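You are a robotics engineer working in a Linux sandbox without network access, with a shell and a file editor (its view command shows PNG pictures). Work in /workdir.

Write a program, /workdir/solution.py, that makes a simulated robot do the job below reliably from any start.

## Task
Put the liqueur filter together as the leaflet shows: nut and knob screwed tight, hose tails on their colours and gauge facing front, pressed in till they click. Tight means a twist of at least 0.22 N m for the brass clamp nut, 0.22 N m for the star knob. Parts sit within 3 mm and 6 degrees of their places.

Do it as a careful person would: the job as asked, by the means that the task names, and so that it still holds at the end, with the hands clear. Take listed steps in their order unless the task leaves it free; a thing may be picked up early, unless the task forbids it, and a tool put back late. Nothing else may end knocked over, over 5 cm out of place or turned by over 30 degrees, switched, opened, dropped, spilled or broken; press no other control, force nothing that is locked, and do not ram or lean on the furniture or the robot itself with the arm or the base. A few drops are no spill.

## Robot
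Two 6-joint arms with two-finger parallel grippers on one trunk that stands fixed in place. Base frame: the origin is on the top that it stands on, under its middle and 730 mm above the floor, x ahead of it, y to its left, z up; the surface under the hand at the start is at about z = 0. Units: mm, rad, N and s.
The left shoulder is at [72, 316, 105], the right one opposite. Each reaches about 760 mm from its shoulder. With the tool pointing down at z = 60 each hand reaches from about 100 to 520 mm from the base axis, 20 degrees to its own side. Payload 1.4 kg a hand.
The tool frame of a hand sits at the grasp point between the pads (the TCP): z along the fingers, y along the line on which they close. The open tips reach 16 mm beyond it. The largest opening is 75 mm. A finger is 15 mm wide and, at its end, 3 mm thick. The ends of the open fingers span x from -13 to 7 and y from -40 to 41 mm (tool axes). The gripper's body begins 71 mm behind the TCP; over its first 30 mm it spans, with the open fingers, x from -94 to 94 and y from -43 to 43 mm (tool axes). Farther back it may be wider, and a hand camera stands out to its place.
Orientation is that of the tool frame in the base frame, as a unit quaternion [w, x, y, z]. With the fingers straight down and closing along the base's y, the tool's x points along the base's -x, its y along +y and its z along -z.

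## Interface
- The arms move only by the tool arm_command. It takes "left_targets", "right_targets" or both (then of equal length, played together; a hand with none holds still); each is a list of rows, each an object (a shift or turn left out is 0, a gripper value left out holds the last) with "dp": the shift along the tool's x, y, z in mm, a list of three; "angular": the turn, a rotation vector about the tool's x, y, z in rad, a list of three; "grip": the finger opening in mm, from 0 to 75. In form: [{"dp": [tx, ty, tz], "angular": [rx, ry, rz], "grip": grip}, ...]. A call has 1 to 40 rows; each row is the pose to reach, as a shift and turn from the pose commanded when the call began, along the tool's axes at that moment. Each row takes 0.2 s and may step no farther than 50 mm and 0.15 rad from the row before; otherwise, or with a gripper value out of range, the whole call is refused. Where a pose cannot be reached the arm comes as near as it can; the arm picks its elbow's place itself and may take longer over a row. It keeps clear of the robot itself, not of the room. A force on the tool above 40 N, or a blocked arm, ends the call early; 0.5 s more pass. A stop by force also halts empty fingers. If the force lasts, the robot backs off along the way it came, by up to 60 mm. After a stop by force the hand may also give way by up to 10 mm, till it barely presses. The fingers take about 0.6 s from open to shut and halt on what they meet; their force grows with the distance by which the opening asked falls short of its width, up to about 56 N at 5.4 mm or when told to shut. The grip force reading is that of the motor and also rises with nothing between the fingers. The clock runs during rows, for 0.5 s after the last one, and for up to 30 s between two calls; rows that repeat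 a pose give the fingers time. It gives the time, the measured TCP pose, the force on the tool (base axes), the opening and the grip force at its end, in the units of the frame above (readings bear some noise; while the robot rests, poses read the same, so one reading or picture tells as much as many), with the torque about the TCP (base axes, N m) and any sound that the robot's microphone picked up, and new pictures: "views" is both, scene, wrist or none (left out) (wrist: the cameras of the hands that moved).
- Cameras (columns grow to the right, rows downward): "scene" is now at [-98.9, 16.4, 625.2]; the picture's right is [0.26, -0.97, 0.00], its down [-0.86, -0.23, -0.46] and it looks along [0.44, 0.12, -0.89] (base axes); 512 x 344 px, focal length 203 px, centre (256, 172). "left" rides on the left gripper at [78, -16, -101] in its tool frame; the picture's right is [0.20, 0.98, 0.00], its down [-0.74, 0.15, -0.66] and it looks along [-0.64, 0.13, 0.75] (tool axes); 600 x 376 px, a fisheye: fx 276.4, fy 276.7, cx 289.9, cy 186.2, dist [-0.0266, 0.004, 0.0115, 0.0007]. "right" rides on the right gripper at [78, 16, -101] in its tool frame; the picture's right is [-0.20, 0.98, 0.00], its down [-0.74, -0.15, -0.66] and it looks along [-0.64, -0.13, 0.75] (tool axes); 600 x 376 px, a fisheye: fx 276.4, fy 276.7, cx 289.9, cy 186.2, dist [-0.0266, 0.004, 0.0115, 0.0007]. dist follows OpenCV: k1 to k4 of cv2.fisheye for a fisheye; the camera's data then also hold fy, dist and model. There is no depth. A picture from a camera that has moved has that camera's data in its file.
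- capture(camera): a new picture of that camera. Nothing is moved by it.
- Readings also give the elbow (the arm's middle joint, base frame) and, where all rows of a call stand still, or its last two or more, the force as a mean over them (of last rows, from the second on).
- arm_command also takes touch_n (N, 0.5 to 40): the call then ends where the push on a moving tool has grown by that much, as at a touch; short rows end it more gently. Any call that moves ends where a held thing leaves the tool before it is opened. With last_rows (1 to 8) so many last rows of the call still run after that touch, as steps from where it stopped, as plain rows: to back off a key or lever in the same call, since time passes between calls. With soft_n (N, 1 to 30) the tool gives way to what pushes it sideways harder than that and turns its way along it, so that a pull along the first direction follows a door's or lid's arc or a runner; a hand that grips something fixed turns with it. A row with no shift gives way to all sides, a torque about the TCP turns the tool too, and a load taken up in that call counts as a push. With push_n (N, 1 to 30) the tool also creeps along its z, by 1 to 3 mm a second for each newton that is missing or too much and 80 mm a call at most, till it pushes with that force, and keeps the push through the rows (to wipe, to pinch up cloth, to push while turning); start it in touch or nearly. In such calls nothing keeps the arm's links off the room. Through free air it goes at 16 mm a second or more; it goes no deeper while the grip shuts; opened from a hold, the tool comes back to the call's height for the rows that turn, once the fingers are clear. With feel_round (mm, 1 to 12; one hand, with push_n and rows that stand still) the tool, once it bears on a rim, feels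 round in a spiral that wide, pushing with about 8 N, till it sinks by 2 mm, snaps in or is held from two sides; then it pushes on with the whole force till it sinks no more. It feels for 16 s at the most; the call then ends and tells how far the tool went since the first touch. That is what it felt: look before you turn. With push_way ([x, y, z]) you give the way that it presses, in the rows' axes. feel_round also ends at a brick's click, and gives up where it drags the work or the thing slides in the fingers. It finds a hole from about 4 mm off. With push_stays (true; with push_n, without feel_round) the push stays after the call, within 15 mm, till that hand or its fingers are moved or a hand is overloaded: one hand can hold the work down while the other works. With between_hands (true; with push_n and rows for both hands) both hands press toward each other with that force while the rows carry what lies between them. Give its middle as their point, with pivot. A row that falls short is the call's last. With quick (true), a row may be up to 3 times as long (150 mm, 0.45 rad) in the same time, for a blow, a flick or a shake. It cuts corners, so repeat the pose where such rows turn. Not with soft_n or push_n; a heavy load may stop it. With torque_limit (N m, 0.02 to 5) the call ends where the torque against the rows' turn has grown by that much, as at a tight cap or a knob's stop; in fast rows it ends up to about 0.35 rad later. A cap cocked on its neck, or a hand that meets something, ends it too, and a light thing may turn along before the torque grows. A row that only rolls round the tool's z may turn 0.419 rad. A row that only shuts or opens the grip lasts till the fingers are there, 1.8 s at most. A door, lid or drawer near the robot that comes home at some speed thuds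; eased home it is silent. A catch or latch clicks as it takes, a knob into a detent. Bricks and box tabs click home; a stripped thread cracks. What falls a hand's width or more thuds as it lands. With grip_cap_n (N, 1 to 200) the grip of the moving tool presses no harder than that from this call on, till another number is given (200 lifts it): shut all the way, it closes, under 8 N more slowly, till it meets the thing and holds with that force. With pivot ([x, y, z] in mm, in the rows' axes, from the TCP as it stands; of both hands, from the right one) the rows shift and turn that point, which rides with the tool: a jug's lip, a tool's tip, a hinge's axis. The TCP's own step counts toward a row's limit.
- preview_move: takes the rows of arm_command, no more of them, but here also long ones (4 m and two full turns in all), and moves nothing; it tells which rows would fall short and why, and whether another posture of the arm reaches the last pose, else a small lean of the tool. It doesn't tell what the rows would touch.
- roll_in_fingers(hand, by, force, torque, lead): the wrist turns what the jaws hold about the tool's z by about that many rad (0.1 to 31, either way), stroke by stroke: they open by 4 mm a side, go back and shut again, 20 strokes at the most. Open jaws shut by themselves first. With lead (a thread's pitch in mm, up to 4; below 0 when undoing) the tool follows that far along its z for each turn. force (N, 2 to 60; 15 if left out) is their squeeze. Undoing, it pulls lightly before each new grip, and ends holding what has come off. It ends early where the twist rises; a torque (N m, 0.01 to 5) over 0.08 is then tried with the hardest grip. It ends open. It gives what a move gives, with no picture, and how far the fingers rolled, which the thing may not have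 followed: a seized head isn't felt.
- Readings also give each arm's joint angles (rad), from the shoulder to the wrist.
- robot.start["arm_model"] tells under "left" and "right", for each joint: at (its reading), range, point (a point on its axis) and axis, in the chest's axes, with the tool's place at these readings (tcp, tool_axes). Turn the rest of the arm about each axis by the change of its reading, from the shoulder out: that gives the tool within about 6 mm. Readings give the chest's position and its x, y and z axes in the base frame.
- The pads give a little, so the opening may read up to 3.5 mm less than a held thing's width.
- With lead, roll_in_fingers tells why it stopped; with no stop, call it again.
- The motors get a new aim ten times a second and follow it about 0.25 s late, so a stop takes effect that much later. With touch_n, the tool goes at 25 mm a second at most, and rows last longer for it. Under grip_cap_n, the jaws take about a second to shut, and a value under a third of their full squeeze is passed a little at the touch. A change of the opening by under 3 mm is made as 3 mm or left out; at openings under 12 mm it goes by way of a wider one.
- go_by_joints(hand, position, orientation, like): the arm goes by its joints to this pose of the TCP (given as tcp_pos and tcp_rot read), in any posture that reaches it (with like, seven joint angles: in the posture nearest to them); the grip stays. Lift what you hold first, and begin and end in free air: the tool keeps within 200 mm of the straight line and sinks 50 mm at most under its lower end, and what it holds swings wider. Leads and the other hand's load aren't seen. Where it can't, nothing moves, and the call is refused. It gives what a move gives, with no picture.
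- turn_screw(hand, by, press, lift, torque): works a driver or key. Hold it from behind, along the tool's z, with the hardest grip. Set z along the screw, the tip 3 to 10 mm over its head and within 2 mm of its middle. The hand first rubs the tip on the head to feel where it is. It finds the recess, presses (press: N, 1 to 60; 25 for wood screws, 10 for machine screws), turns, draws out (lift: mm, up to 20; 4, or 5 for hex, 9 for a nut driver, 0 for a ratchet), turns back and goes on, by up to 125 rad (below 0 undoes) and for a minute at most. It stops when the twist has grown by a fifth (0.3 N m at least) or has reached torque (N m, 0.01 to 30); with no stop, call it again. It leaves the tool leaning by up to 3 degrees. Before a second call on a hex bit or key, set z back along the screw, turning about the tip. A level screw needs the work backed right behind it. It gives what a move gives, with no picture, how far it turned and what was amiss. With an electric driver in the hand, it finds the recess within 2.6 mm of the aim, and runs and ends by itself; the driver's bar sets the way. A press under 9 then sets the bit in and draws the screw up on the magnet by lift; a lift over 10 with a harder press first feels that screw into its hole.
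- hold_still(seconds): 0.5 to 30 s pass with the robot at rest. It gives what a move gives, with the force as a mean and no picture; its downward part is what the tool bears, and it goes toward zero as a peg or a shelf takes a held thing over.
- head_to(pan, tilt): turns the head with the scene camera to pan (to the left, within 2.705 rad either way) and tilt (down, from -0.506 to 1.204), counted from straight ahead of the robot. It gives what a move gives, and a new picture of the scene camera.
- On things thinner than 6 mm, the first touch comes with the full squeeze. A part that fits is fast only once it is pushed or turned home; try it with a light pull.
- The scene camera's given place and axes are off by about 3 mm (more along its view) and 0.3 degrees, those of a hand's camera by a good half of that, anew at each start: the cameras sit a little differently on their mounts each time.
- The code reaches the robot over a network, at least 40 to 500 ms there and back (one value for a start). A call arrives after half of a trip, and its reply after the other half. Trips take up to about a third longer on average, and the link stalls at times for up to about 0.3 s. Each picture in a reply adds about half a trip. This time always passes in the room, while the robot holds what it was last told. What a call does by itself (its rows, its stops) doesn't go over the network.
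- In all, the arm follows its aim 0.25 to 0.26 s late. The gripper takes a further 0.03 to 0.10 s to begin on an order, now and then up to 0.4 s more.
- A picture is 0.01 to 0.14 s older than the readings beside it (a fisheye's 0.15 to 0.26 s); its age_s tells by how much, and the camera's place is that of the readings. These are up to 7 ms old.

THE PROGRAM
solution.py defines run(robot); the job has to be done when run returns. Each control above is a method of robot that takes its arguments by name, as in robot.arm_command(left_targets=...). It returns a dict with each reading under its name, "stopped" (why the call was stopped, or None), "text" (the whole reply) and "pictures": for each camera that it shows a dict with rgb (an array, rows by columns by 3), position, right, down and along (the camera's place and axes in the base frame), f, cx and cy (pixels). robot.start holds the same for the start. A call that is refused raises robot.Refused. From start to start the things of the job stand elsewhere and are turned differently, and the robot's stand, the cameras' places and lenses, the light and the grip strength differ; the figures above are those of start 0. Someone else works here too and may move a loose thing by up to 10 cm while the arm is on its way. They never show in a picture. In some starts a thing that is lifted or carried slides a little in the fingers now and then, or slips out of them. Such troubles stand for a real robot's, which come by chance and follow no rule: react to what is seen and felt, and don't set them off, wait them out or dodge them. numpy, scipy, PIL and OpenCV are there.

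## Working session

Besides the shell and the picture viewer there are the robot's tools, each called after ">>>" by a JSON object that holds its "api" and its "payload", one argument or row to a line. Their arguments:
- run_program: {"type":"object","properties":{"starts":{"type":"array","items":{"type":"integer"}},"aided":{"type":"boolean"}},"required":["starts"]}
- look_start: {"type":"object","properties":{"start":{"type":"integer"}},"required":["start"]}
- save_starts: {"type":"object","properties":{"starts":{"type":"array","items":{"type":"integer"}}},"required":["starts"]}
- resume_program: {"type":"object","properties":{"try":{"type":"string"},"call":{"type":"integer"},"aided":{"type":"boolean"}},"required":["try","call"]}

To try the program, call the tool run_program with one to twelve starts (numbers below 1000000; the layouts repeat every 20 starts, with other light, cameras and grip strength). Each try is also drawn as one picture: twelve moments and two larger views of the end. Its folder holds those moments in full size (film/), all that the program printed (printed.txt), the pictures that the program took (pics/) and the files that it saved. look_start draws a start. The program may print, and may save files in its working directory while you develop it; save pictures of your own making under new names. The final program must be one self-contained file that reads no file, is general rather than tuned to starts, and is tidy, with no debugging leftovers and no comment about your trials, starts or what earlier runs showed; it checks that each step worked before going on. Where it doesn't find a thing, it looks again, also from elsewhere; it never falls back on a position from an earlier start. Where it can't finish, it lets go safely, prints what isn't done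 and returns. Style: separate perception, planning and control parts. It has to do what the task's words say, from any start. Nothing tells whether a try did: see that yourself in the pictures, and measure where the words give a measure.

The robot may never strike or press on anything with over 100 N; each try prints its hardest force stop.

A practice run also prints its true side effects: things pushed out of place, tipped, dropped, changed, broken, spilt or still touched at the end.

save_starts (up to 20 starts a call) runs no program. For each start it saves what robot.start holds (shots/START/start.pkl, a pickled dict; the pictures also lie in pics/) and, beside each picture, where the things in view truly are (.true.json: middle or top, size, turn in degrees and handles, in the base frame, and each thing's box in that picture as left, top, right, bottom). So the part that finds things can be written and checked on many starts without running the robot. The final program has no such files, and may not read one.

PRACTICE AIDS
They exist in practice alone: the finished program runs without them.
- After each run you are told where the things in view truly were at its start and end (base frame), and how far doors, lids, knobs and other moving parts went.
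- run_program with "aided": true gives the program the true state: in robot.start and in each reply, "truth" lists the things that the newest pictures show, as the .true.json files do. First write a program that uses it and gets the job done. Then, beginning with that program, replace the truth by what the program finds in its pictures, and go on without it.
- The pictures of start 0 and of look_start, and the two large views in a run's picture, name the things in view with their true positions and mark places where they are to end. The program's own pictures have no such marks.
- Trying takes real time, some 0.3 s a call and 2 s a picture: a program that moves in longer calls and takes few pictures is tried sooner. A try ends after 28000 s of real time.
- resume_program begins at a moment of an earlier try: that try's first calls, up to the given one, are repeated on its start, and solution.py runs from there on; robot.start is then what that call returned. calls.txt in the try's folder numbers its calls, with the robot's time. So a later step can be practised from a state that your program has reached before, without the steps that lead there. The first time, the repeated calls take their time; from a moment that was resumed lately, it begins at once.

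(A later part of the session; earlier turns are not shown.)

```bash
cd /workdir && python3 show.py 047s260:151,152,153,160 2 600 && cat src/c_vision.py
```

```text
from b_models import *
# ======================================================================================
# Perception
# ======================================================================================


CELL, SPOT_HEIGHT = 4, 20
TABLE_X, TABLE_Y, TABLE_REACH = (-100, 540), (-760, 680), 500


@lru_cache(maxsize=None)
def table_grid(z, cell):
    x, y = np.mgrid[TABLE_X[0]:TABLE_X[1]:cell, TABLE_Y[0]:TABLE_Y[1]:cell]
    return np.stack([x, y, np.full(x.shape, z)], -1).astype(float)


def camera_pose(picture):
    axes = np.c_[picture["right"], picture["down"], picture["along"]]
    return Pose(picture["position"], Rotation.from_matrix(axes).as_matrix())


def spread(across, height, tilt, yaw):
    """How far a pose may be off, in mm and degrees."""
    return np.r_[across, across, height, np.radians([tilt, tilt, yaw])]


@dataclass
class Sighting:
    """A fitted pose, the share of its edge points that were met, their share in sight and their number."""

    pose: Pose
    support: float = 0.0
    share: float = 0.0
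    count: int = 0
    covariance: np.ndarray = None
    score: float = 0.0

    @property
    def evidence(self):
        return self.count * (self.support - 0.3)


class View:
    """A picture, the place of its camera and the known things that may hide others in it.

    A hand camera's view also has the tool's pose, and the arm with its joint angles as they read.
    """

    FISHEYE_RADIUS = 292

    def __init__(self, picture, pose, blockers=(), tool=None, arm=None, angles=None):
        self.picture, self.rgb, self.pose = picture, picture["rgb"], pose
        self.blockers, self.tool, self.arm, self.angles = list(blockers), tool, arm, angles
        self.focal = vec(picture["f"], picture.get("fy", picture["f"]))
        self.centre = vec(picture["cx"], picture["cy"])
        self.lens, self.seen_cells, self.outlines = picture.get("dist"), {}, []

    def _stretch(self, angle):
        return np.polyval([*self.lens[::-1], 1], angle ** 2)

    def project(self, points):
        c = (points - self.pose.p) @ self.pose.R
        if self.lens is None:
            return c[..., :2] / np.maximum(c[..., 2:], 1e-3) * self.focal + self.centre
        radius = np.hypot(c[..., 0], c[..., 1]) + 1e-9
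        angle = np.minimum(np.arctan2(radius, c[..., 2]), 1.6)
        return c[..., :2] * (angle * self._stretch(angle) / radius)[..., None] * self.focal + self.centre

    def rays(self, pixels):
        xy = (pixels - self.centre) / self.focal
        depth = np.ones(xy.shape[:-1])
        if self.lens is not None:
            angle = radius = np.linalg.norm(xy, axis=-1) + 1e-9
            for _ in range(5):
                angle = radius / self._stretch(angle)
            depth = radius / np.tan(angle)
        return unit(np.concatenate([xy, depth[..., None]], axis=-1)) @ self.pose.R.T

    def framed(self, pixels):
        inside = (pixels > 3).all(-1) & (pixels < vec(*self.rgb.shape[1::-1]) - 4).all(-1)
        if self.lens is not None:
            inside &= np.linalg.norm(pixels - self.centre, axis=-1) < self.FISHEYE_RADIUS
        return inside

    def hidden_by(self, shape, pose):
        """Counts a thing, once, among the blockers. Gives the view."""
        self.blockers = [blocker for blocker in self.blockers if blocker[0] is not shape] + [(shape, pose)]
        return self

    def free_range(self, rays, grow=1.5):
        """How far rays go before they meet one of the blockers."""
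        ranges = np.full(len(rays), 1e5)
        for shape, at in self.blockers:
            middle, radius = at(shape.ball[0]) - self.pose.p, shape.ball[1] + grow
            near = middle @ middle - np.maximum(rays @ middle, 0) ** 2 < radius ** 2
            if near.any():
                ranges[near] = np.minimum(ranges[near], shape.entry(at.inv(self.pose.p), rays[near] @ at.R, grow))
        return ranges

    def shows(self, points):
        shown = self.framed(self.project(points))
        rays = points[shown] - self.pose.p
        shown[shown] = self.free_range(unit(rays)) > np.linalg.norm(rays, axis=1)
        return shown

    def at_height(self, ray, z):
        return self.pose.p + ray * (z - self.pose.p[2]) / min(ray[2], -1e-3)

    @cached_property
    def colours(self):
        """For each named colour how much every pixel has it, with the grey table as the white point."""
        rgb = cv2.GaussianBlur(self.rgb, (0, 0), 0.6).astype(np.float32)
        points = table_grid(0, 16).reshape(-1, 3)
        points = points[(points[:, 0] > 60) & (points[:, 0] < 450) & (np.abs(points[:, 1]) < 480)]
        columns, rows = self.project(points[self.shows(points)]).round().astype(int).T
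        samples = rgb[rows, columns] if len(rows) > 120 else rgb[8:150:6, 80:-80:6].reshape(-1, 3)
        greys = samples[(samples.min(1) > 0.72 * samples.max(1)) & (samples.max(1) > 70)]
        grey = np.median(greys, axis=0) if len(greys) > 20 else np.full(3, 160, np.float32)
        grey = np.clip(grey, 0.9 * grey.mean(), 1.1 * grey.mean())
        hue, strength, value = cv2.split(cv2.cvtColor(rgb / grey, cv2.COLOR_RGB2HSV))

        def over(x, level, width):
            return np.clip((x - level) / width + 0.5, 0, 1)

        def hued(middle, half, least):
            near = 1 - over(np.abs(wrap(hue - middle)), half, 5)
            return near * over(strength, least, 0.12) * over(value, 0.15, 0.1)

        pale = 1 - over(strength, 0.22, 0.1)
        white = min(1.13, 235 / float(grey.max()))
        return {"red": hued(3, 17, 0.48), "teal": hued(178, 24, 0.28), "blue": hued(222, 16, 0.42),
                "gold": hued(40, 13, 0.58), "yellow": hued(53, 10, 0.5), "green": hued(108, 30, 0.35),
                "wood": hued(33, 9, 0.24) * (1 - over(strength, 0.6, 0.1)),
                "white": pale * over(value, white, 0.16), "light": pale * over(value, 0.62, 0.15),
                "dark": (1 - over(strength, 0.38, 0.1)) * (1 - over(value, 0.6, 0.16))}

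    def from_above(self, image, z, cell):
        """An image laid out on the table's grid as if all of it were at height z."""
        pixels = self.project(table_grid(z, cell)).astype(np.float32)
        return cv2.remap(image, pixels[..., 0], pixels[..., 1], cv2.INTER_LINEAR)

    def sees(self, z=SPOT_HEIGHT):
        """Which cells of the table's grid are in sight at a height."""
        if z not in self.seen_cells:
            points = table_grid(z, CELL)
            shown = np.linalg.norm(points - self.pose.p, axis=-1) < (1100 if self.lens is None else 520)
            shown[shown] = self.shows(points[shown])
            self.seen_cells[z] = shown.astype(np.float32)
        return self.seen_cells[z]

    def agreement(self, kind, pose):
        """How well the picture has a part's colours inside its outline, and lacks them around it.

        No part is green, so green close by tells of a print, like that on the tea towel.
        """
        pixels = self.project(pose(kind.shape.hull))
        low, high = pixels.min(0) - 5, pixels.max(0) + 5
        pixels = low + np.mgrid[0:1:22j, 0:1:22j].reshape(2, -1).T * (high - low)
        pixels = pixels[self.framed(pixels)].round()
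        if len(pixels) < 20:
            return 0.0
        rays, (columns, rows) = self.rays(pixels), pixels.astype(int).T
        solids = kind.shape.solids
        ranges = np.array([s.entry(pose.inv(self.pose.p), rays @ pose.R) for s in solids])
        met, first = np.isfinite(ranges.min(0)), ranges.argmin(0)
        clear = self.free_range(rays) > np.where(met, ranges.min(0), norm(pose.p - self.pose.p))
        scores, weights = [], []
        for i, solid in enumerate(solids):
            own = met & clear & (first == i)
            if solid.colour and own.any():
                scores.append(self.colours[solid.colour][rows[own], columns[own]].mean())
                weights.append(min(own.sum(), 25))
        around = ~met & clear
        if not scores:
            return 0.0
        spill = self.colours[kind.colours[0]][rows[around], columns[around]].mean() if around.any() else 0
        printed = self.colours["green"][rows, columns].mean()
        return float(np.average(scores, weights=weights) - 0.5 * spill - 3 * printed)

    @cached_property
    def gradients(self):
        smooth = cv2.GaussianBlur(self.rgb.astype(np.float32), (0, 0), 0.7)
        return cv2.Sobel(smooth, -1, 1, 0, scale=1 / 8), cv2.Sobel(smooth, -1, 0, 1, scale=1 / 8)

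    def visible_edges(self, shape, pose):
        """The shape's edge points that are in sight, their tangents, and what share of it they are."""
        eye = pose.inv(self.pose.p)
        points, tangents = shape.edges(eye)
        if shape.solids:
            facing = shape.entry(eye, unit(points - eye), -0.25) > np.linalg.norm(points - eye, axis=1) - 1.2
            points, tangents = points[facing], tangents[facing]
        shown = self.shows(pose(points))
        return points[shown], tangents[shown], shown.sum() / max(len(shown), 1)

    def outline(self, pose, points, tangents):
        pixels = self.project(pose(points))
        along = unit(self.project(pose(points + 0.3 * tangents)) - pixels)
        return pixels, np.c_[-along[:, 1], along[:, 0]]

    def contrast(self, pixels, normals):
        """The strength of edges across the given normals, for a row of pixels per normal."""
        pixels = pixels.astype(np.float32)
        gx, gy = (cv2.remap(g, pixels[..., 0], pixels[..., 1], cv2.INTER_LINEAR) for g in self.gradients)
        nx, ny = normals.astype(np.float32).T[:, :, None, None]
        across, along = gx * nx + gy * ny, gy * nx - gx * ny
        return np.maximum(np.linalg.norm(across, axis=-1) - 0.7 * np.linalg.norm(along, axis=-1), 0)

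    def slide(self, shape, pose, reach, step=2, most=160):
        """Moves a pose across the picture to where its edges fit best. Gives the score and the pose."""
        points, tangents, _ = self.visible_edges(shape, pose)
        if len(points) < 8:
            return 0.0, pose
        some = slice(None, None, len(points) // most + 1)
        pixels, normals = self.outline(pose, points[some], tangents[some])
        shifts = np.mgrid[-reach:reach + 1:step, -reach:reach + 1:step].reshape(2, -1).T
        strength = self.contrast(pixels[:, None] + shifts, normals)
        scores = (strength / (strength + 6)).mean(0)
        middle = pixels.mean(0)
        start, end = self.rays(middle), self.rays(middle + shifts[scores.argmax()])
        distance = norm(pose(points).mean(0) - self.pose.p)
        if reach > 12:
            return scores.max(), pose.turned(swing(start, end), self.pose.p)
        return scores.max(), pose.shifted((end - start) * distance)

    def match(self, pose, points, tangents, span):
        """For each edge point the likeliest edge in the picture within a span, with a weight."""
        pixels, normals = self.outline(pose, points, tangents)
        offsets = np.arange(-span - 0.5, span + 0.6, 0.5)
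        strength = self.contrast(pixels[:, None] + offsets[:, None] * normals[:, None], normals)
        strength = cv2.GaussianBlur(strength, (3, 1), 0)
        inner = strength[:, 1:-1]
        peaks = (inner >= strength[:, :-2]) & (inner > strength[:, 2:])
        scores = peaks * inner / (inner + 10) * np.exp(-0.5 * (offsets[1:-1] / (0.6 * span)) ** 2)
        best, rows = scores.argmax(1) + 1, np.arange(len(points))
        a, b, c = (strength[rows, best + i] for i in (-1, 0, 1))
        offset = offsets[best] + 0.25 * np.clip((a - c) / np.minimum(a - 2 * b + c, -1e-6), -1, 1)
        return pixels + offset[:, None] * normals, normals, (scores.max(1) > 0) * b * b / (b * b + 12)

    def fit(self, shape, pose, sigma, spans=(5, 4, 3, 2, 2), prior=None, axes=np.eye(3)):
        """Fits a pose to the picture's edges, searching fewer pixels around them in each round.

        Sigma tells how far the pose may be from the prior one, along and about some axes.
        """
        prior, nudges = prior or pose, vec(0.1, 0.1, 0.1, 1e-3, 1e-3, 1e-3)
        root = np.kron(np.eye(2), axes) / sigma
        certainty = root @ root.T
        for span in spans:
            points, tangents, share = self.visible_edges(shape, pose)
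            if len(points) < 8:
                return Sighting(pose)
            targets, normals, weights = self.match(pose, points, tangents, span)

            def misses(trial):
                return ((self.project(trial(points)) - targets) * normals).sum(1)

            errors = misses(pose)
            slopes = np.stack([misses(pose.stepped(n)) - errors for n in np.diag(nudges)], 1) / nudges
            step, off = np.zeros(6), pose.minus(prior)
            for _ in range(5):
                trust = 2 * weights / (1 + ((errors + slopes @ step) / (0.25 * span)) ** 2)
                covariance = np.linalg.inv(slopes.T @ (slopes * trust[:, None]) + certainty)
                step = -covariance @ (slopes.T @ (trust * errors) + certainty @ off)
            pose = pose.stepped(step)
        return Sighting(pose, float((weights * (np.abs(misses(pose)) < 1)).mean()), share, len(points), covariance)

    def seek(self, shape, pose, sigma, reach=30, rolls=(0,)):
        """Fits a pose that may be far off because the camera's place is uncertain."""
        sight = unit(pose.p - self.pose.p)
        trials = [self.slide(shape, pose.turned(spin(sight, roll), self.pose.p), reach) for roll in rolls]
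        return self.fit(shape, max(trials, key=lambda trial: trial[0])[1], sigma, (7, 6, 5, 4, 3, 2, 2))


def offsets_around(radius, cell):
    half = int(radius / cell) + 1
    x, y = np.mgrid[-half:half + 1, -half:half + 1] * float(cell)
    return np.hypot(x, y), np.arctan2(y, x)


def peaks(scores, points, apart, least, near, reach, most):
    """The grid points of the highest local maxima, optionally only those near a place."""
    tops = (scores >= cv2.dilate(scores, np.ones((apart, apart), np.uint8))) & (scores > least)
    if near is not None:
        tops &= np.linalg.norm((points - near)[..., :2], axis=-1) < reach
    return points[tops][np.argsort(-scores[tops])[:most]]


def colour_spots(view, colour, radii, z, near, reach, most):
    """Sight rays to the spots at a height that have a colour between two radii and lack it around them."""
    seen = view.sees(z)
    image = view.from_above(view.colours[colour], z, CELL) * seen
    distance, _ = offsets_around(radii[1] + 20, CELL)

    def mean(inner, outer):
        kernel = ((distance >= inner) & (distance <= outer)).astype(np.float32)
        kernel /= kernel.sum()
        return cv2.filter2D(image, -1, kernel) / np.maximum(cv2.filter2D(seen, -1, kernel), 0.6)

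    scores = cv2.GaussianBlur(mean(*radii) - 0.8 * mean(radii[1] + 8, radii[1] + 20), (0, 0), 0.7)
    points = peaks(scores, table_grid(z, CELL), 7, 0.22, near, reach, most)
    return unit(points - view.pose.p)


def neck_spots(view, near, reach, most=6):
    """Sight rays to where the circles of the clear bowl's neck and shoulder may be."""
    scores = 0
< truncated lines 306-374 >
...bility(kind, seen.pose)
    return seen


def track_load(view, load):
    """Fits the part in the hand. It counts as unmoved unless a slide fits clearly better."""
    expected = view.tool @ load.pose
    tilt = 1.2 if load.kind in FITTINGS else 0.5
    seen = refit(view, load.kind, expected, spread(2.5, 2.5, tilt, 0.8), 5)
    if seen.support < 0.72:
        pivoted = [expected.turned(spin(view.tool.R[:, 1], angle), view.tool(PAD_POINT)) for angle in range(-42, 43, 6)]
        slid = sorted((view.slide(load.kind.shape, pose, 20) for pose in pivoted), key=lambda trial: -trial[0])
        sigma = np.r_[3, 3, 3, np.radians([2 * tilt, 4, 2 * tilt])]
        fits = [refit(view, load.kind, pose, sigma, 2, view.tool.R) for _, pose in slid[:3]]
        better = [fit for fit in fits if fit.support > seen.support + 0.12 and fit.evidence > 1.1 * seen.evidence]
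        seen = max([seen] + better, key=lambda fit: fit.evidence)
    return seen


def along_ray(view, ray, rests, point):
    """Resting poses, each shifted level so that a point of the part lies on a sight ray."""
    return [rest.shifted(view.at_height(ray, rest(point)[2]) - rest(point)) for rest in rests]


def best_fits(view, kind, guesses, reach=3):
    """The best of some guesses at a part's pose, each of which may be off by a reach in mm."""
    scale = view.focal[0] / norm(guesses[0].p - view.pose.p)
    sigma = spread(8, 4, 6 if len(guesses) < 5 else 12, 12)
    if kind.colours and reach < 8:
        matches = np.array([view.agreement(kind, guess) for guess in guesses])
        guesses = [guesses[i] for i in np.argsort(-matches)[:18] if matches[i] > 0.3]
    slid = sorted((view.slide(kind.shape, guess, int(2 + reach * scale), 1 + int(scale)) for guess in guesses),
                  key=lambda trial: -trial[0])
    spans = (5, 4, 3, 3, 2, 2) if scale > 1 else (3, 2, 2, 2)
    fits = [judge(view, kind, view.fit(kind.shape, pose, sigma, spans)) for _, pose in slid[:4 if reach < 8 else 10]]
    for fit in fits:
        fit.score *= plausibility(kind, fit.pose)
    return sorted((fit for fit in fits if fit.score), key=lambda fit: -fit.score)[:1 if kind.round else 2]


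def find_parts(view, kind, things, near=None, reach=130, rests=None, floor=0.0):
    """The parts of a kind that a picture shows apart from the known things, the surest first."""
    most, z = kind.count + 6, floor + (SPOT_HEIGHT if kind.colours else 110)
    rests = [rest.shifted(UP * floor) for rest in rests or kind.rests]
    if near is not None and kind.colours:
        near = view.at_height(unit(near - view.pose.p), z)
    rays = [ray for colour in kind.colours for ray in colour_spots(view, colour, kind.radii, z, near, reach, most)]
    found = []
    for ray in rays if kind.colours else neck_spots(view, near, reach):
        spot = view.at_height(ray, z)
        if spot[0] < TABLE_REACH and all(shape.distance(at.inv(spot[None]))[0] > 2 for shape, at in things):
            guesses = along_ray(view, ray, rests, UP * kind.middle)
            guesses += along_ray(view, ray, [rest for rest in rests if kind is GAUGE and rest.tilt < 10], UP * 52)
            found += best_fits(view, kind, guesses)
    return sorted((fit for fit in found if not overlaps(kind, fit.pose, things)), key=lambda fit: -fit.score)


def overlaps(kind, pose, things):
    """Whether a part at a pose would take up the room of a known thing."""
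    points = pose(kind.shape.skin)
    middle, radius = pose(kind.shape.ball[0]), kind.shape.ball[1]
    for shape, at in things:
        if norm(at(shape.ball[0]) - middle) < shape.ball[1] + radius:
            if (shape.distance(at.inv(points)) < 1).mean() > 0.2 or norm(flat(at(shape.ball[0]) - middle)) < 18:
                return True
    return False


def changes(before, after):
    """Sight rays to where two views from one place differ, apart from what their outlines cover."""
    lights = [np.log(cv2.GaussianBlur(view.rgb.astype(np.float32), (0, 0), 0.8) + 15) for view in (before, after)]
    changed = (np.abs(lights[1] - lights[0]).max(-1) > 0.12).astype(np.float32)
    for points in before.outlines + after.outlines:
        outline = cv2.convexHull(after.project(points).round().astype(np.int32))
        cv2.fillConvexPoly(changed, outline, 0)
        cv2.polylines(changed, [outline], True, 0, 5)
    blobs = (cv2.GaussianBlur(changed, (0, 0), 2) > 0.4).astype(np.uint8)
    _, _, stats, middles = cv2.connectedComponentsWithStats(blobs)
    rays = [after.rays(middles[i]) for i in 1 + np.argsort(-stats[1:, 4]) if stats[i, 4] > 12]
    return [ray for ray in rays if after.at_height(ray, SPOT_HEIGHT)[0] < TABLE_REACH + 30]


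def guesses_after_fall(views, kind, things, base, head, rays):
    """Poses in which a part may have come to rest, also on the base and along some sight rays of the head."""
    fits = []
    for view in views:
        if kind.colours:
            fits += find_parts(view, kind, things, rests=kind.falls)
            fits += find_parts(view, kind, things, base(UP * DECK), 110, kind.falls, DECK)
        for ray in rays:
            over_base = BASE.distance(base.inv(head.at_height(ray, DECK + 10)[None]))[0] < 20
            for floor in (0, DECK)[:1 + over_base]:
                guesses = along_ray(head, ray, [fall.shifted(UP * floor) for fall in kind.falls], kind.shape.ball[0])
                if view.framed(view.project(guesses[0].p)):
                    fits += [fit for fit in best_fits(view, kind, guesses, 18) if not overlaps(kind, fit.pose, things)]
    if kind in FITTINGS:
        seats = [base @ Pose(port + UP * 4, spin(UP, yaw)) for port in PORTS.values()
                 for yaw in range(0, 1 if kind.round else 180, 20)]
        fits += [track(view, Part(kind, seat), seat) for view in views for seat in seats if not overlaps(kind, seat, things)]
    return [fit for fit in fits if fit.score]


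def find_hanging(views, kind, base):
    """The disc or pad that has caught on one of the rod's shoulders, level or tipped; or None."""
    leans = [(0, 0)] + list(product((14, 28), range(0, 360, 45)))
    guesses = [base @ Pose(UP * (z - tilt / 6), spin(UP, yaw) @ spin(EY, tilt))
               for z in (SLEEVE_TOP, THREAD_TOP) for tilt, yaw in leans]
    views = [view.hidden_by(BASE, base) for view in views]
    guesses.sort(key=lambda guess: -sum(view.slide(kind.shape, guess, 4, 1)[0] for view in views))
    fits = [refit(view, kind, guess, spread(2, 2, 7, 7), 4) for view in views for guess in guesses[:4]]
    note("hanging", [(round(fit.score, 2), round(fit.support, 2), base.inv(fit.pose.p), round(fit.pose.tilt)) for fit in fits])
    best = max(fits, key=lambda fit: fit.score, default=None)
    return Part(kind, squared(kind, best.pose)) if best and best.score > 0.55 else None


def inventory(views, kind, things, count, guesses=(), doubts=()):
    """Up to so many parts of a kind that several views bear out and that are none of the known things.

    The guesses are tried besides the usual resting poses. Places in doubt count for less.
    """
    proposals = [*guesses, *(fit for view in views for fit in find_parts(view, kind, things))]
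    tried, rated = [], []
    for pose in (fit.pose for fit in sorted(proposals, key=lambda fit: -fit.score)):
        middle = pose(kind.shape.ball[0])
        if any(norm(middle - p) < 12 and between(pose.axis, axis) < 25 for p, axis in tried):
            continue
        tried.append((middle, pose.axis))
        votes = []
        for view in views:
            scale = view.focal[0] / norm(middle - view.pose.p)
            share = view.shows(pose(kind.shape.hull[::5])).mean()
            if scale > 0.5 and share > 0.6:
                votes.append((track(view, Part(kind, pose), pose, 7), (scale * share) ** 2))
        total = sum(weight for _, weight in votes)
        rating = sum(fit.score * weight for fit, weight in votes) / (total + 0.25)
        rating *= 0.7 ** sum(norm(middle - place) < 15 for place in doubts)
        note("rate", kind.name, middle, round(pose.tilt), rating, len(votes))
        if rating > 0.3:
            rated.append((rating, max(votes, key=lambda vote: vote[0].score * vote[1] ** 0.3)[0].pose))
    parts = []
    for rating, pose in sorted(rated, key=lambda option: -option[0]):
        if len(parts) < count and not overlaps(kind, pose, [(kind.shape, part.pose) for part in parts]):
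            parts.append(Part(kind, squared(kind, facing(views, kind, pose)), sure=rating > 0.55))
    return parts


def find_boards(views, parts):
    """The shapes and poses of the two wooden boards, on which most of the parts lie."""
    seen = sum(view.sees() for view in views)
    wood = sum(view.from_above(view.colours["wood"], BOARD_TOP, CELL) * view.sees() for view in views)
    wood, points = wood / np.maximum(seen, 1), table_grid(0, CELL)
    distance, angle = offsets_around(215, CELL)
    options = []
    for shape in (DISC_BOARD, BOWL_BOARD):
        half_x, half_y, _ = shape.hull.max(0)
        scores, yaws = [], np.arange(-20, 21, 2)
        for yaw in np.radians(yaws):
            out = np.maximum(distance * np.abs(np.cos(angle - yaw)) - half_x, distance * np.abs(np.sin(angle - yaw)) - half_y)
            inside, outside = (out < 0) & (out > -20), (out > 0) & (out < 20)
            scores.append(cv2.filter2D(wood, -1, inside / inside.sum() - outside / outside.sum()))
        fields = np.dstack([points, yaws[np.argmax(scores, 0)], np.max(scores, 0)])
        options.append([(found[4] + 0.04 * sum(norm(flat(part.middle - found[:3])) < 150 for part in parts),
                         shape, Pose(found[:3], spin(UP, found[3])))
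                        for found in peaks(fields[..., 4], fields, 25, 0.15, None, 0, 6)])
    pairs = [pair for pair in product(*options) if norm(pair[0][2].p - pair[1][2].p) > 240]
    note("boards", [[(round(float(o[0]), 2), *o[2].p[:2].astype(int).tolist()) for o in own[:3]] for own in options])
    return [board[1:] for board in max(pairs, key=lambda pair: pair[0][0] + pair[1][0], default=())]


def find_base(view, shape, last=None):
    """The level base that best fits a picture: where it was last, or at a pair of a bluish and a yellowish ring."""
    light = np.log(view.rgb.astype(np.float32) + 20)
    blueness = view.from_above(light[..., 2] - light[..., :2].mean(-1), DECK, 3)
    distance, _ = offsets_around(24, 3)
    ring, around = (distance > 6) & (distance < 14), (distance > 18) & (distance < 24)
    rings = cv2.filter2D(blueness, -1, ring / ring.sum() - around / around.sum())
    points = table_grid(DECK, 3)
    rings *= view.framed(view.project(points))
    span = PORTS["yellow tail"] - PORTS["blue tail"]
    trials = []
    for blue in peaks(rings, points, 7, 0.03, None, 0, 80):
        for yellow in peaks(-rings, points, 7, 0.03, blue, norm(span) + 12, 30):
            if norm(yellow - blue) > norm(span) - 12:
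                R = spin(UP, heading(yellow - blue))
                trials.append(view.slide(BASE, Pose((blue + yellow) / 2 - R @ (PORTS["blue tail"] + span / 2), R), 1, 1))
    trials.sort(key=lambda trial: -trial[0])
    starts = [pose for _, pose in trials[:5]] + ([view.slide(shape, last, 3, 1)[1]] if last else [])
    fits = [view.fit(shape, Pose(flat(pose.p), pose.R), spread(10, 0.2, 0.1, 8), (4, 3, 2, 2)) for pose in starts]
    best = max(fits, key=lambda fit: fit.support, default=None)
    return best if best and best.support > 0.55 else None


def camera_mount(hand, given, views):
    """The camera's true place on the gripper, from the outline of the open fingers."""
    fingers = Shape().add(hand_shape(hand, 75).points, hand_shape(hand, 75).tangents)
    steps = []
    for view in views:
        bare = View(view.picture, given)
        _, start = bare.slide(fingers, Pose(), 8, 1)
        steps.append(bare.fit(fingers, start, spread(5, 5, 0.15, 0.15), prior=Pose()).pose.minus(Pose()))
    return Pose().stepped(np.median(steps, axis=0)).inv @ given


def landmarks(views):
    """For each disc, pad or seal that several views show, its sight rays in those views' tool frames."""
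    groups = []
    for view, kind in product(views, (DISC, PAD, SEAL)):
        for fit in find_parts(view, kind, []):
            middle = fit.pose(kind.shape.ball[0])
            group = next((rays for other, place, rays in groups if other is kind and norm(place - middle) < 30), None)
            if group is None:
                groups.append((kind, middle, []))
                group = groups[-1][2]
            if fit.share > 0.8 and fit.score > 0.7:
                group.append((view, unit(middle - view.pose.p) @ view.tool.R))
    return [rays for _, _, rays in groups if len(rays) > 1]


def ray_misses(eyes, rays):
    """The angles by which rays pass the point that is nearest to them all."""
    across = np.eye(3) - rays[:, :, None] * rays[:, None]
    sights = np.linalg.solve(across.sum(0), np.einsum("ijk,ik->j", across, eyes)) - eyes
    return np.cross(rays, unit(sights))


def arm_errors(arms, sightings, base, marks=()):
    """Each arm's joint offsets and shift with which all sightings of the base and of landmarks agree.

    The wrist joints may be off by several degrees, but in front of the shoulder the tool's
    position reads nearly right, which ties the shift to the offsets.
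    """
    weights = []
    for view, seen in sightings:
        lever = np.eye(6)
        lever[:3, 3:] = np.cross(np.eye(3), seen.pose.p - view.tool.p).T
        covariance = 6 * seen.covariance + lever @ np.diag(spread(0.9, 1.1, 0.22, 0.22) ** 2) @ lever.T
        weights.append(np.linalg.inv(np.linalg.cholesky(covariance)))
    homes = [Pose(arm.model.foot + vec(336, 0, 122), DOWN) for arm in arms]
    postures = [arm.model.solve(home) for arm, home in zip(arms, homes)]
    views = {view for view, _ in sightings} | {view for mark in marks for view, _ in mark}
    sigma = np.r_[4, 4, 0.35, np.tile([0.005, 0.006, 0.007, 0.05, 0.05, 0.05, 2, 2, 2], len(arms))]

    def unpack(x):
        errors = {}
        for arm, home, q, own in zip(arms, homes, postures, x[3:].reshape(-1, 9)):
            errors[arm] = own[:6], own[6:] + home.p - arm.model.pose(q + own[:6] * [0, 0, 0, 1, 1, 1]).p
        return errors, Pose(base.p + vec(x[0], x[1], 0), spin(UP, x[2]) @ base.R)

    def misfit(x):
        errors, standing = unpack(x)
        tools = {view: view.arm.model.pose(view.angles + errors[view.arm][0]).shifted(errors[view.arm][1]) for view in views}
        misses = [weight @ (tools[view] @ view.tool.inv @ seen.pose).minus(standing)
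                  for (view, seen), weight in zip(sightings, weights)]
        for mark in marks:
            eyes, rays = zip(*((tools[view](view.arm.mount.p), tools[view].R @ ray) for view, ray in mark))
            misses += list(ray_misses(np.array(eyes), np.array(rays)) / 0.005)
        return np.concatenate([x / sigma] + [miss / (1 + miss @ miss / 16) ** 0.35 for miss in misses])

    return unpack(least_squares(misfit, np.zeros(len(sigma)), x_scale=sigma).x)
```

View /workdir/v/a.png

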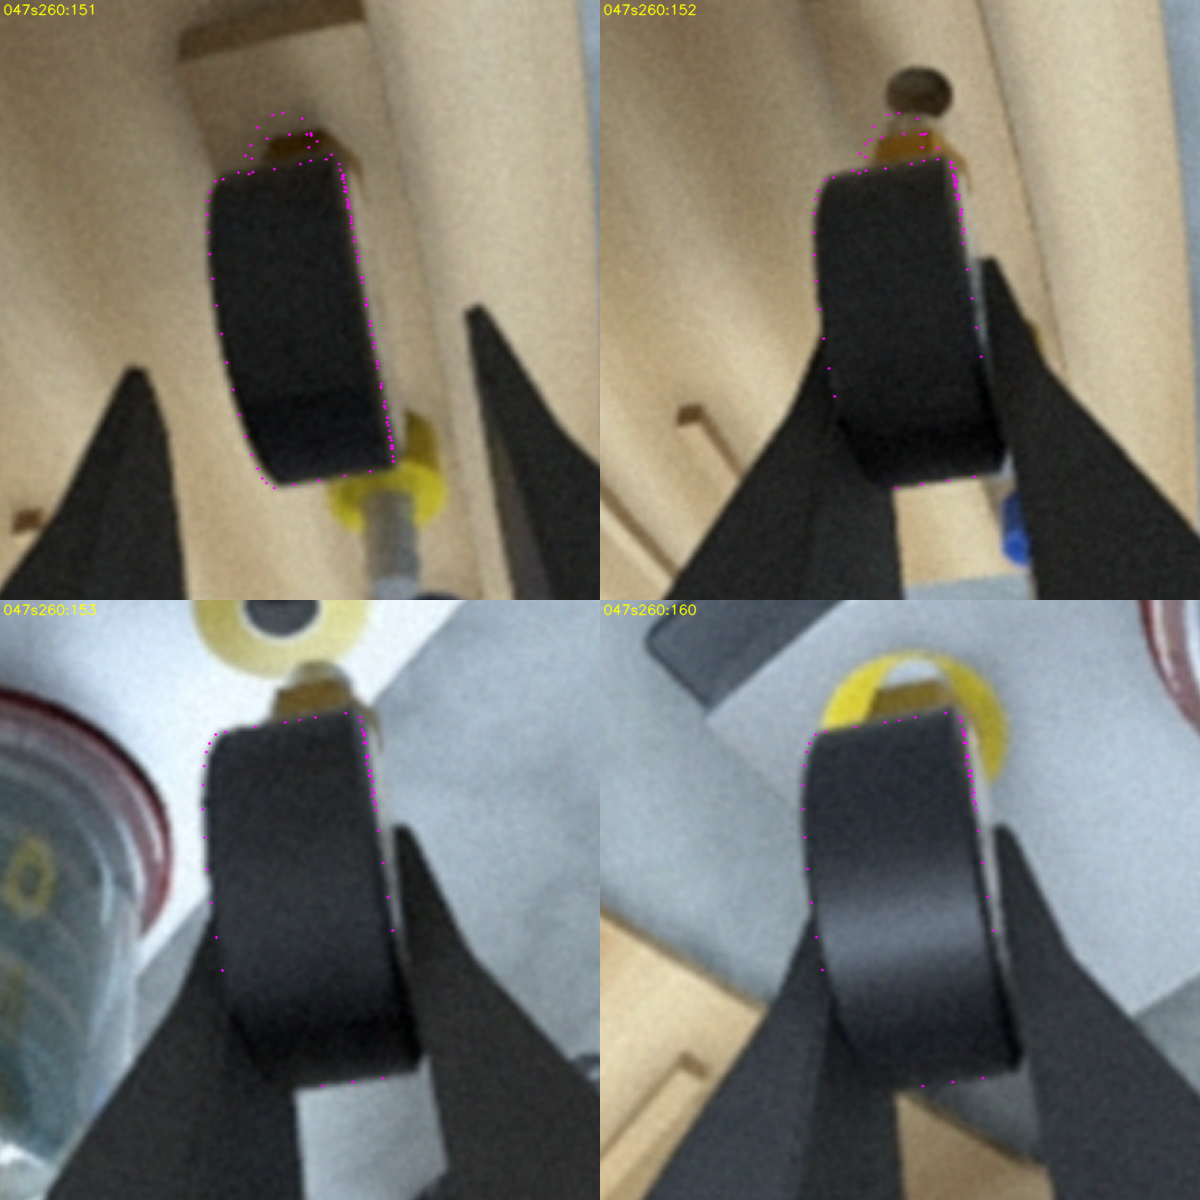

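```bash
cd /workdir && sed -n '/^def judge/,/^def track_load/p' src/c_vision.py && sed -n '/^class Kind/,$p' src/b_models.py
```

```text
def judge(view, kind, sighting):
    """Scores a sighting; zero if the edges or the colours do not bear it out."""
    colour = view.agreement(kind, sighting.pose) if kind.colours else 0.8
    good = sighting.support >= kind.support and colour >= 0.55 and sighting.share >= 0.4
    sighting.score = good * (sighting.support + colour) / 2 * (0.8 + 0.2 * sighting.share)
    return sighting


def facing(views, kind, pose):
    """The pose or, for the gauge, its half turn: whichever has the dial where the pictures show it."""
    flipped = pose @ Pose(R=spin(UP, 180))
    lead = sum(view.agreement(kind, flipped) - view.agreement(kind, pose) for view in views if kind is GAUGE)
    return flipped if lead > 0.15 else pose


def plausibility(kind, pose):
    """Less than one for a part that would hang in the air on its side."""
    return 1.0 if pose.tilt < 20 else float(np.interp(pose(kind.shape.hull)[:, 2].min(), (11, 17), (1, 0.8)))


def refit(view, kind, pose, sigma, reach=6, axes=np.eye(3)):
    """Fits a part that should be close to a pose. A disc is also tried nearer, as its last groove can pass for its rim."""
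    guesses = [pose] + [pose.shifted(unit(view.pose.p - pose.p) * 5)] * (kind is DISC)
    starts = [view.slide(kind.shape, guess, reach, 1 if reach < 8 else 2)[1] for guess in guesses]
    fits = [view.fit(kind.shape, start, sigma, (4, 3, 3, 2, 2), pose, axes) for start in starts]
    seen = max(fits, key=lambda fit: fit.support)
    seen.pose = facing([view], kind, seen.pose)
    return judge(view, kind, seen)


def like(part, pose):
    """The pose, for a round part without the turn about its axis that nobody can see."""
    return Pose(pose.p, swing(part.pose.axis, pose.axis) @ part.pose.R) if part.kind.round else pose


def squared(kind, pose):
    """The pose, for a round part that is not upright turned about its axis so that its y is level."""
    if not kind.round or not 5 < pose.tilt < 175:
        return pose
    across = unit(cross(UP, pose.axis))
    return Pose(pose.p, np.c_[cross(across, pose.axis), across, pose.axis])


def track(view, part, pose, reach=10, may_lean=True):
    """Fits a part that stands or lies near a pose. It counts as upright unless a lean fits clearly better."""
    kind = part.kind
    seen = refit(view, kind, pose, spread(5, 3, 7, 10), reach)
    if seen.pose.tilt < (14 if may_lean else 25):
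        erect = seen.pose.turned(swing(seen.pose.axis, UP), seen.pose(kind.shape.ball[0]))
        standing = refit(view, kind, erect, spread(5, 3, 0.2, 10), 3)
        seen = standing if seen.pose.tilt < 7 or standing.support > seen.support - (0.07 if may_lean else 0.25) else seen
    seen.pose = like(part, seen.pose)
    seen.score *= plausibility(kind, seen.pose)
    return seen


def track_load(view, load):
class Kind:
    """A sort of part: its shape, the coloured spot by which it is found, and how it may rest."""

    name: str
    shape: Shape
    colours: tuple
    radii: tuple
    middle: float
    rests: list
    count: int = 1
    round: bool = True
    support: float = 0.6
    squeeze: float = 30.0
    lies: tuple = (np.eye(3),)
    tilts: tuple = ()

    @cached_property
    def falls(self):
        """The poses on the bare table in which it may come to rest after a fall."""
        turns = [spin(UP, yaw) @ spin(EY, tilt) for tilt in self.tilts for yaw in range(0, 360 if tilt < 180 else 60, 15)]
        return [Pose(-UP * (self.shape.hull @ R[2]).min(), R) for R in turns + [rest.R for rest in self.rests]]


@dataclass(eq=False)
class Part:
    """A part and where it is: in the base frame, or in the tool frame while a hand holds it."""

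    kind: Kind
    pose: Pose
    mounted: bool = False
    sure: bool = True

    @property
    def middle(self):
        return self.pose(self.kind.shape.ball[0])


BOARD_TOP, RAIL_TOP, RACK_TOP = 8.0, 16.0, 21.0
SIDEWAYS = spin(EY, 90)
TAIL_RESTS = upright(RACK_TOP) + lying(16)
GAUGE_RESTS = upright(RACK_TOP, range(0, 360, 30)) + lying(14, (90, 270)) + lying(20, (45, 135, 225, 315))
GAUGE_RESTS += lying(23, (0, 180))
BOWL_RESTS = upright(6) + [Pose(UP * 6, spin(UP, yaw) @ spin(EY, 10)) for yaw in range(0, 360, 60)]

BASE = base_shape()
DISC_BOARD, BOWL_BOARD = Shape().block(109, 135, 0, BOARD_TOP, 8), Shape().block(135, 130, 0, BOARD_TOP, 8)
BOARD_FIXTURES = [(Shape().block(15, 90, BOARD_TOP, RACK_TOP - 0.5), Pose((-85, 0, 0)))]
PLATE = Shape().block(36, 100, 0, 10)
PLATES = [(PLATE, Pose((60, y, 0))) for y in (300, -300)]
NECK = Shape(1.0).tube(14, DECK + 93, DECK + 110, 6).tube(3.9, DECK + 110, ROD_TOP)
SEAL = Kind("seal", Shape().tube(41.5, 0, 5, 33.8, colour="red"), ("red",), (32, 43), 3, upright(RAIL_TOP),
            squeeze=10, tilts=(20, 40, 60))
DISC = Kind("drain disc", Shape().tube(28.8, 0, 9.8, 8.8, colour="teal"), ("teal",), (9, 29), 5, upright(5), 4,
            tilts=(22, 45, 68, 90))
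PAD = Kind("filter pad", Shape().tube(29, 0, 4, 9, colour="light"), ("white",), (10, 28), 2, upright(RAIL_TOP), 3,
           squeeze=14, tilts=(22, 45, 68))
NUT = Kind("clamp nut", Shape(2.0).tube(18.45, 0, 14, 6.6, colour="gold"), ("gold",), (0, 18), 7, upright(6),
           tilts=(45, 90))
KNOB = Kind("star knob", knob_shape(), ("dark",), (0, 19), 18, upright(6, (0, 15, 30, 45)), round=False,
            tilts=(60, 90, 135, 180))
BOWL = Kind("bowl", bowl_shape(), (), (), 105, BOWL_RESTS, support=0.38, tilts=(93,))
BLUE = Kind("blue tail", tail_shape("blue"), ("blue",), (0, 12), 8, TAIL_RESTS, support=0.52, lies=(SIDEWAYS,))
YELLOW = Kind("yellow tail", tail_shape("yellow"), ("yellow",), (0, 12), 8, TAIL_RESTS, support=0.52, lies=(SIDEWAYS,))
GAUGE = Kind("gauge", gauge_shape(), ("dark", "white"), (0, 17), 36.8, GAUGE_RESTS, round=False,
             lies=(spin(EX, 90), spin(EX, -90), spin(EY, 69), spin(EY, -69)))
FITTINGS = (GAUGE, BLUE, YELLOW)
KINDS = (SEAL, DISC, PAD, NUT, KNOB, BOWL, BLUE, YELLOW, GAUGE)
```

```bash
cd /workdir && sed -n '/^class Grasp/,/^class Strokes/p' src/d_planning.py
```

```text
class Grasp:
    """The tool's pose in a part's frame, and the part's pose in the tool frame once it is held.

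    Grasps of one family differ only by a turn about the part's axis that leaves it looking the same.
    A blind grasp keeps the base out of the camera's sight, so it only serves to set a fallen part upright.
    """

    tool: Pose
    held: Pose
    width: float
    opening: float
    family: tuple
    cost: float
    blind: bool


@lru_cache(maxsize=None)
def grasps(kind):
    """All the ways to take a part between the pads."""

    def make(point, azimuth, pitch, width, opening, cost, askew=0):
        own = azimuth % (360 if kind is GAUGE else 60 if kind is KNOB else 15)
        R = hand_turn(own, pitch)
        tool = Pose(point - R @ PAD_POINT, R).turned(spin(EY, askew), UP * kind.middle)
        blind = abs(pitch) > 48 and kind not in FITTINGS
        return Grasp(Pose(R=spin(UP, azimuth - own)) @ tool, tool.inv, width, opening, (pitch, own, askew, *point),
                     cost + blind + min(abs(pitch) / 60, 1) ** 2, blind)

    around, pitches = range(0, 360, 15), (-40, -30, -20, -10, 0, 10, 20, 28, 35, 42, 48)
    steep = (-105, -90, -75, -62, -56, -52, -48, *pitches, 55, 59, 62, 75, 90, 105)
    if kind is GAUGE:
        rim = [make(UP * 34, az, p, 44.7, 64, 0.7 * (-55 < p < -15) + 0.3 * bool(askew), askew) for az in (90, 270)
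               for p in steep for askew in ((0, -45, -25, 25, 45) if abs(p) > 50 else (0, -15, -8, 8, 15))]
        face = [make(UP * 34, az, p, 18, 40, 1) for az in (0, 180) for p in steep]
        return rim + face
    if kind is SEAL:
        return [make(vec(0, 37.6 * side, z), az, p, 7.7, 26, cost)
                for z, cost in ((7.5, 0), (6, 1)) for az in around for side in (1, -1) for p in pitches]
    heights, width, opening = {DISC: ((8.5,), 57.6, 75), PAD: ((3, 4.4, 6), 58, 75), NUT: ((9,), 36.9, 58),
                               KNOB: ((14, 19), 39.5, 60), BOWL: ((95,), 27, 52)}.get(kind, ((9.5,), 24, 44))
    barbs = [make(UP * 25, az, p, 11.5, 28, 1.5) for az in (0, 180) for p in steep if abs(p) > 50 and kind in FITTINGS]
    overturned = (-140, -125, 125, 140) * (kind is KNOB)
    return barbs + [make(UP * z, az, p, width, opening, 0.5 * i)
                    for i, z in enumerate(heights) for az in around for p in steep + overturned]


def centred(tool, pose, grasp):
    """The pose in the tool frame that a part takes once the closing pads have centred and squared it."""
    held = tool.inv @ pose @ grasp.tool @ grasp.held
    return Pose(held.p * [1, 0, 1] + grasp.held.p * EY, grasp.held.R)


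@dataclass(eq=False)
class Goal:
    """Where a part is to go.

    The seats are the poses that will do, on the base or else on the table. The part comes straight
    down from the entry height, may be let go up to the drop height, and is turned by the twist or
    pressed with the force. A faced part is held so that the camera sees its front or its back. The
    fingers have to stay above the bed.
    """

    seats: list
    entry: float
    drop: float = 0.0
    twist: float = 0.0
    force: float = 0.0
    on_base: bool = True
    faced: bool = False
    bed: float = 0.0


@dataclass
class Placing:
    seat: Pose
    release: float
    cost: float


@dataclass
class Transfer:
    arm: object
    part: Part
    grasp: Grasp
    goal: Goal
    cost: float


def cheapest(options):
    return min((option for option in options if option), key=lambda option: option.cost, default=None)


def opened(width):
    """The opening at which a held part is let go."""
    return min(width + 12, 75)


def placing(space, held, width, goal):
    """The best way to bring a part, held at a pose in the tool frame, to its goal; or None."""
    arm, opening, options = space.arm, opened(width), []
    if goal.faced and abs(unit(held.inv(arm.mount.p) - UP * GAUGE.middle)[1]) < 0.35 - 0.1 * space.slack:
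        return None
    for seat in goal.seats:
        at = space.world.base @ seat if goal.on_base else seat
        tool = at @ held.inv
        tools = [tool.shifted(UP * goal.entry), tool.shifted(UP * goal.drop)]
        tools += [tools[1].turned(spin(UP, -goal.twist), at.p)] * bool(goal.twist)
        postures = [space.joints(pose) for pose in tools]
        if all(q is not None for q in postures):
            give = arm.give(postures[1], -UP * goal.force * (1 - 0.3 * space.slack))
            if not goal.force or arm.room(postures[1] + give) > 0 and space.self_gap(postures[1] + give, width) > 0:
                cost = max(posture_cost(arm, q) for q in postures) + (norm(give) / 0.21) ** 2
                options.append((cost, seat, tool, postures[0]))
    best = None
    for cost, seat, tool, above in sorted(options, key=lambda option: option[0]):
        if best and cost > best.cost:
            break
        release, least = None, space.gap(above, opening)
        for z in np.linspace(goal.drop, 0, int(goal.drop / 3) + 1):
            lowered = tool.shifted(UP * z)
            q = space.joints(lowered)
            reached = q is not None and space.over_floor(lowered, opening, goal.bed) >= space.floor_margin
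            gap = space.gap(q, opening) if reached else -99
            if gap < space.margin:
                break
            release, least = z, min(least, gap) if release is None else least
        if release is not None and least > space.margin:
            best = cheapest([best, Placing(seat, release, cost + release / 25 + 3 * shortfall(least, 10))])
            if goal.drop and least > 6:
                break
    return best


APPROACH = 62.0


class Planner:
    """Chooses the arm, the grasp and, if need be, a stop on the way for the next move of a part."""

    GOOD, STOP_COST = 5.0, 2.0

    def __init__(self, world, arms, shunned, slack=0.0):
        self.world, self.arms, self.shunned, self.slack = world, arms, shunned, slack
        self.spaces, self.placings, self.stands = {}, {}, {}

    def space(self, arm, without=None):
        if (arm, without) not in self.spaces:
            self.spaces[arm, without] = Space(self.world, arm, without, True, self.slack)
        return self.spaces[arm, without]

    def picks(self, arm, pose, choice):
        """The grasps with which an arm reaches a part at a pose, with their costs and postures."""
        space = self.space(arm)
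        for grasp in choice:
            tool = pose @ grasp.tool
            shifts = (0 * UP, -tool.axis * APPROACH, UP * 25)
            postures = list(takewhile(lambda q: q is not None, (space.joints(tool.shifted(shift)) for shift in shifts)))
            if len(postures) == 3 and space.over_floor(tool, grasp.opening) > space.floor_margin:
                slant = min(abs(tool.R[2, 1]), abs(tool.R[2, 1] - grasp.tool.R[2, 1] * (pose.tilt < 10)))
                cost = grasp.cost + max(posture_cost(arm, q) for q in postures) + 40 * slant ** 2
                cost += 2.5 * sum(other is arm and norm(tool.p - at.p) < 40 and norm(tool.minus(at)[3:]) < 0.4
                                  for other, at in self.shunned)
                yield cost + 0.02 * max(between(tool.axis, -UP) - 35, 0), grasp, postures

    def transfer(self, arm, part, goal, pose=None):
        """The cheapest way for an arm to take a part, where it is or at another pose, to a goal."""
        def key(grasp):
            return arm, goal, grasp.family

        choice = [grasp for grasp in grasps(part.kind)
                  if self.placings.get(key(grasp), True) and not (grasp.blind and goal.on_base)]
        picks = sorted(self.picks(arm, pose or self.world.grounded(part), choice), key=lambda pick: pick[0])
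        space, best = self.space(arm, part if pose else None), None
        for cost, grasp, (low, high, _) in picks:
            if best and cost >= best.cost:
                break
            if key(grasp) not in self.placings:
                self.placings[key(grasp)] = placing(self.space(arm, part), grasp.held, grasp.width, goal)
            way = self.placings[key(grasp)]
            if way and not (best and cost + way.cost >= best.cost):
                for opening in (grasp.opening, grasp.width + 9):
                    gap = min(space.gap(q, opening) for q in (low, (low + high) / 2, high))
                    if gap > space.margin:
                        total = cost + way.cost + 5 * shortfall(gap, 10) + (opening < grasp.opening)
                        best = cheapest([best, Transfer(arm, part, replace(grasp, opening=opening), goal, total)])
                    if gap > 4:
                        break
        return best

    def direct(self, part, goal, pose=None):
        return cheapest(self.transfer(arm, part, goal, pose) for arm in self.arms)

    def by_way_of(self, part, stops, pose=None):
        """The cheapest move of a part to one of some stops, each a goal with the cost of going on from it."""
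        for stop, onward in stops:
            move = self.direct(part, stop, pose)
            if move:
                return replace(move, cost=move.cost + self.STOP_COST + onward)

    @staticmethod
    def ranked(goal, moves):
        """Groups a goal's seats, the best first, by the cost of the moves that go on from them."""
        options = sorted(((move.cost, seat) for move, seat in zip(moves, goal.seats) if move), key=lambda option: option[0])
        counts = {sum(cost <= options[0][0] + more for cost, _ in options) for more in (0.7, 2, np.inf)} - {0}
        return [(replace(goal, seats=[seat for _, seat in options[:n]]), options[n - 1][0]) for n in sorted(counts)]

    def onward(self, part, goal, pose=None):
        """The cheapest move of a part to its goal or, for a fitting, into any free port for a better grasp."""
        best = self.direct(part, goal, pose)
        if part.kind in FITTINGS and not (best and best.cost < self.GOOD):
            if part not in self.stands:
                stand = stand_goal(self.world, part)
                direct = lru_cache(lambda *seat: self.direct(part, goal, self.world.base @ Pose(seat[:3], spin(UP, seat[3]))))
                moves = [direct(*seat.p, seat.yaw * (not part.kind.round)) for seat in stand.seats]
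                self.stands[part] = self.ranked(stand, moves)
            best = cheapest([best, self.by_way_of(part, self.stands[part], pose)])
        return best

    def relay(self, part, goal):
        """A move of a part to a place on the table from where it can go on."""
        lies = part.kind.lies + (SIDEWAYS,) * (part.pose.tilt > 45 and max(part.kind.tilts, default=0) >= 90)
        table = Goal(table_seats(self.world, self.arms, part, lies), 30, on_base=False)
        return self.by_way_of(part, self.ranked(table, [self.onward(part, goal, pose) for pose in table.seats]))

    def next_move(self, parts, goal):
        """The next move of one of some parts toward a goal, or None."""
        best = cheapest(self.onward(part, goal) for part in parts)
        if not best or best.cost > 2.5 * self.GOOD:
            best = cheapest([best, self.relay(best.part if best else parts[0], goal)])
        return best


def table_seats(world, arms, part, lies, spots=5):
    """Poses in which a part, turned in one of some ways, can be laid on free places of the bare table."""
    things = world.things(part) + world.fixtures + world.boards
    tree = cKDTree(np.vstack([pose(shape.skin) for shape, pose in things] + [circle(70), circle(30)])[:, :2])
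    places = np.mgrid[110:440:10, -360:500:10].reshape(2, -1).T.astype(float)
    room = tree.query(places)[0] - np.linalg.norm(part.kind.shape.hull - part.kind.shape.ball[0], axis=1).mean()
    reaches = np.sort([np.linalg.norm(places - arm.chain.foot[:2], axis=1) for arm in arms], axis=0)
    costs = ((reaches[0] - 310) / 100) ** 2 + (np.maximum(reaches[-1] - 420, 0) / 200) ** 2 - np.minimum(room, 70) / 25
    chosen = []
    for i in np.argsort(costs):
        if room[i] > 22 and len(chosen) < spots and all(norm(places[i] - other) > 70 for other in chosen):
            chosen.append(places[i])
    seats = []
    for place, yaw, lie in product(chosen, range(0, 360, 20), lies):
        R = spin(UP, yaw) @ lie
        middle = R @ part.kind.shape.ball[0]
        seats.append(Pose((*place - middle[:2], -(part.kind.shape.hull @ R[2]).min()), R))
    return seats


STACK = (DISC, PAD, DISC, PAD, DISC, PAD, DISC)
STACK_HEIGHTS = BOSS_TOP + np.r_[0, np.cumsum([10 if kind is DISC else 4 for kind in STACK])]
NUT_SEAT, BOWL_SEAT, KNOB_SEAT, THREAD_TRAVEL = STACK_HEIGHTS[-1], DECK + 5, DECK + 110, 8.0
LEDGES = {DISC: SLEEVE_TOP, PAD: SLEEVE_TOP, BOWL: ROD_TOP - 85}
YAWS = range(0, 360, 15)


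def rod_goal(height, drop, twist=0.0):
    """The goal of a part that goes down over the rod."""
    return Goal(upright(height, YAWS), ROD_TOP + 9 - height, drop, twist)


def stack_goal(kind, height):
    """The goal of a disc or a pad: on the sleeve, with room for the fingertips over the stack."""
    return replace(rod_goal(max(height + (3.7 if kind is PAD else 1), SLEEVE_TOP - 5), 0), bed=height)


def port_goal(kind):
    """The goal of a fitting. Only the gauge has a front."""
    seats = [Pose(PORTS[kind.name], spin(UP, yaw)) for yaw in YAWS]
    return Goal(seats if kind.round else seats[:1], 24, force=28, faced=not kind.round)


def stand_goal(world, part):
    """The goal of a fitting that is only to be stood loosely in any free port."""
    others = [other.pose.p for other in world.parts if other is not part]
    ports = [port for port in PORTS.values() if all(norm(other - world.base(port)) > 25 for other in others)]
    return Goal([Pose(port, spin(UP, yaw)) for port in ports for yaw in YAWS], 24, 6)


@dataclass
class Strokes:
```

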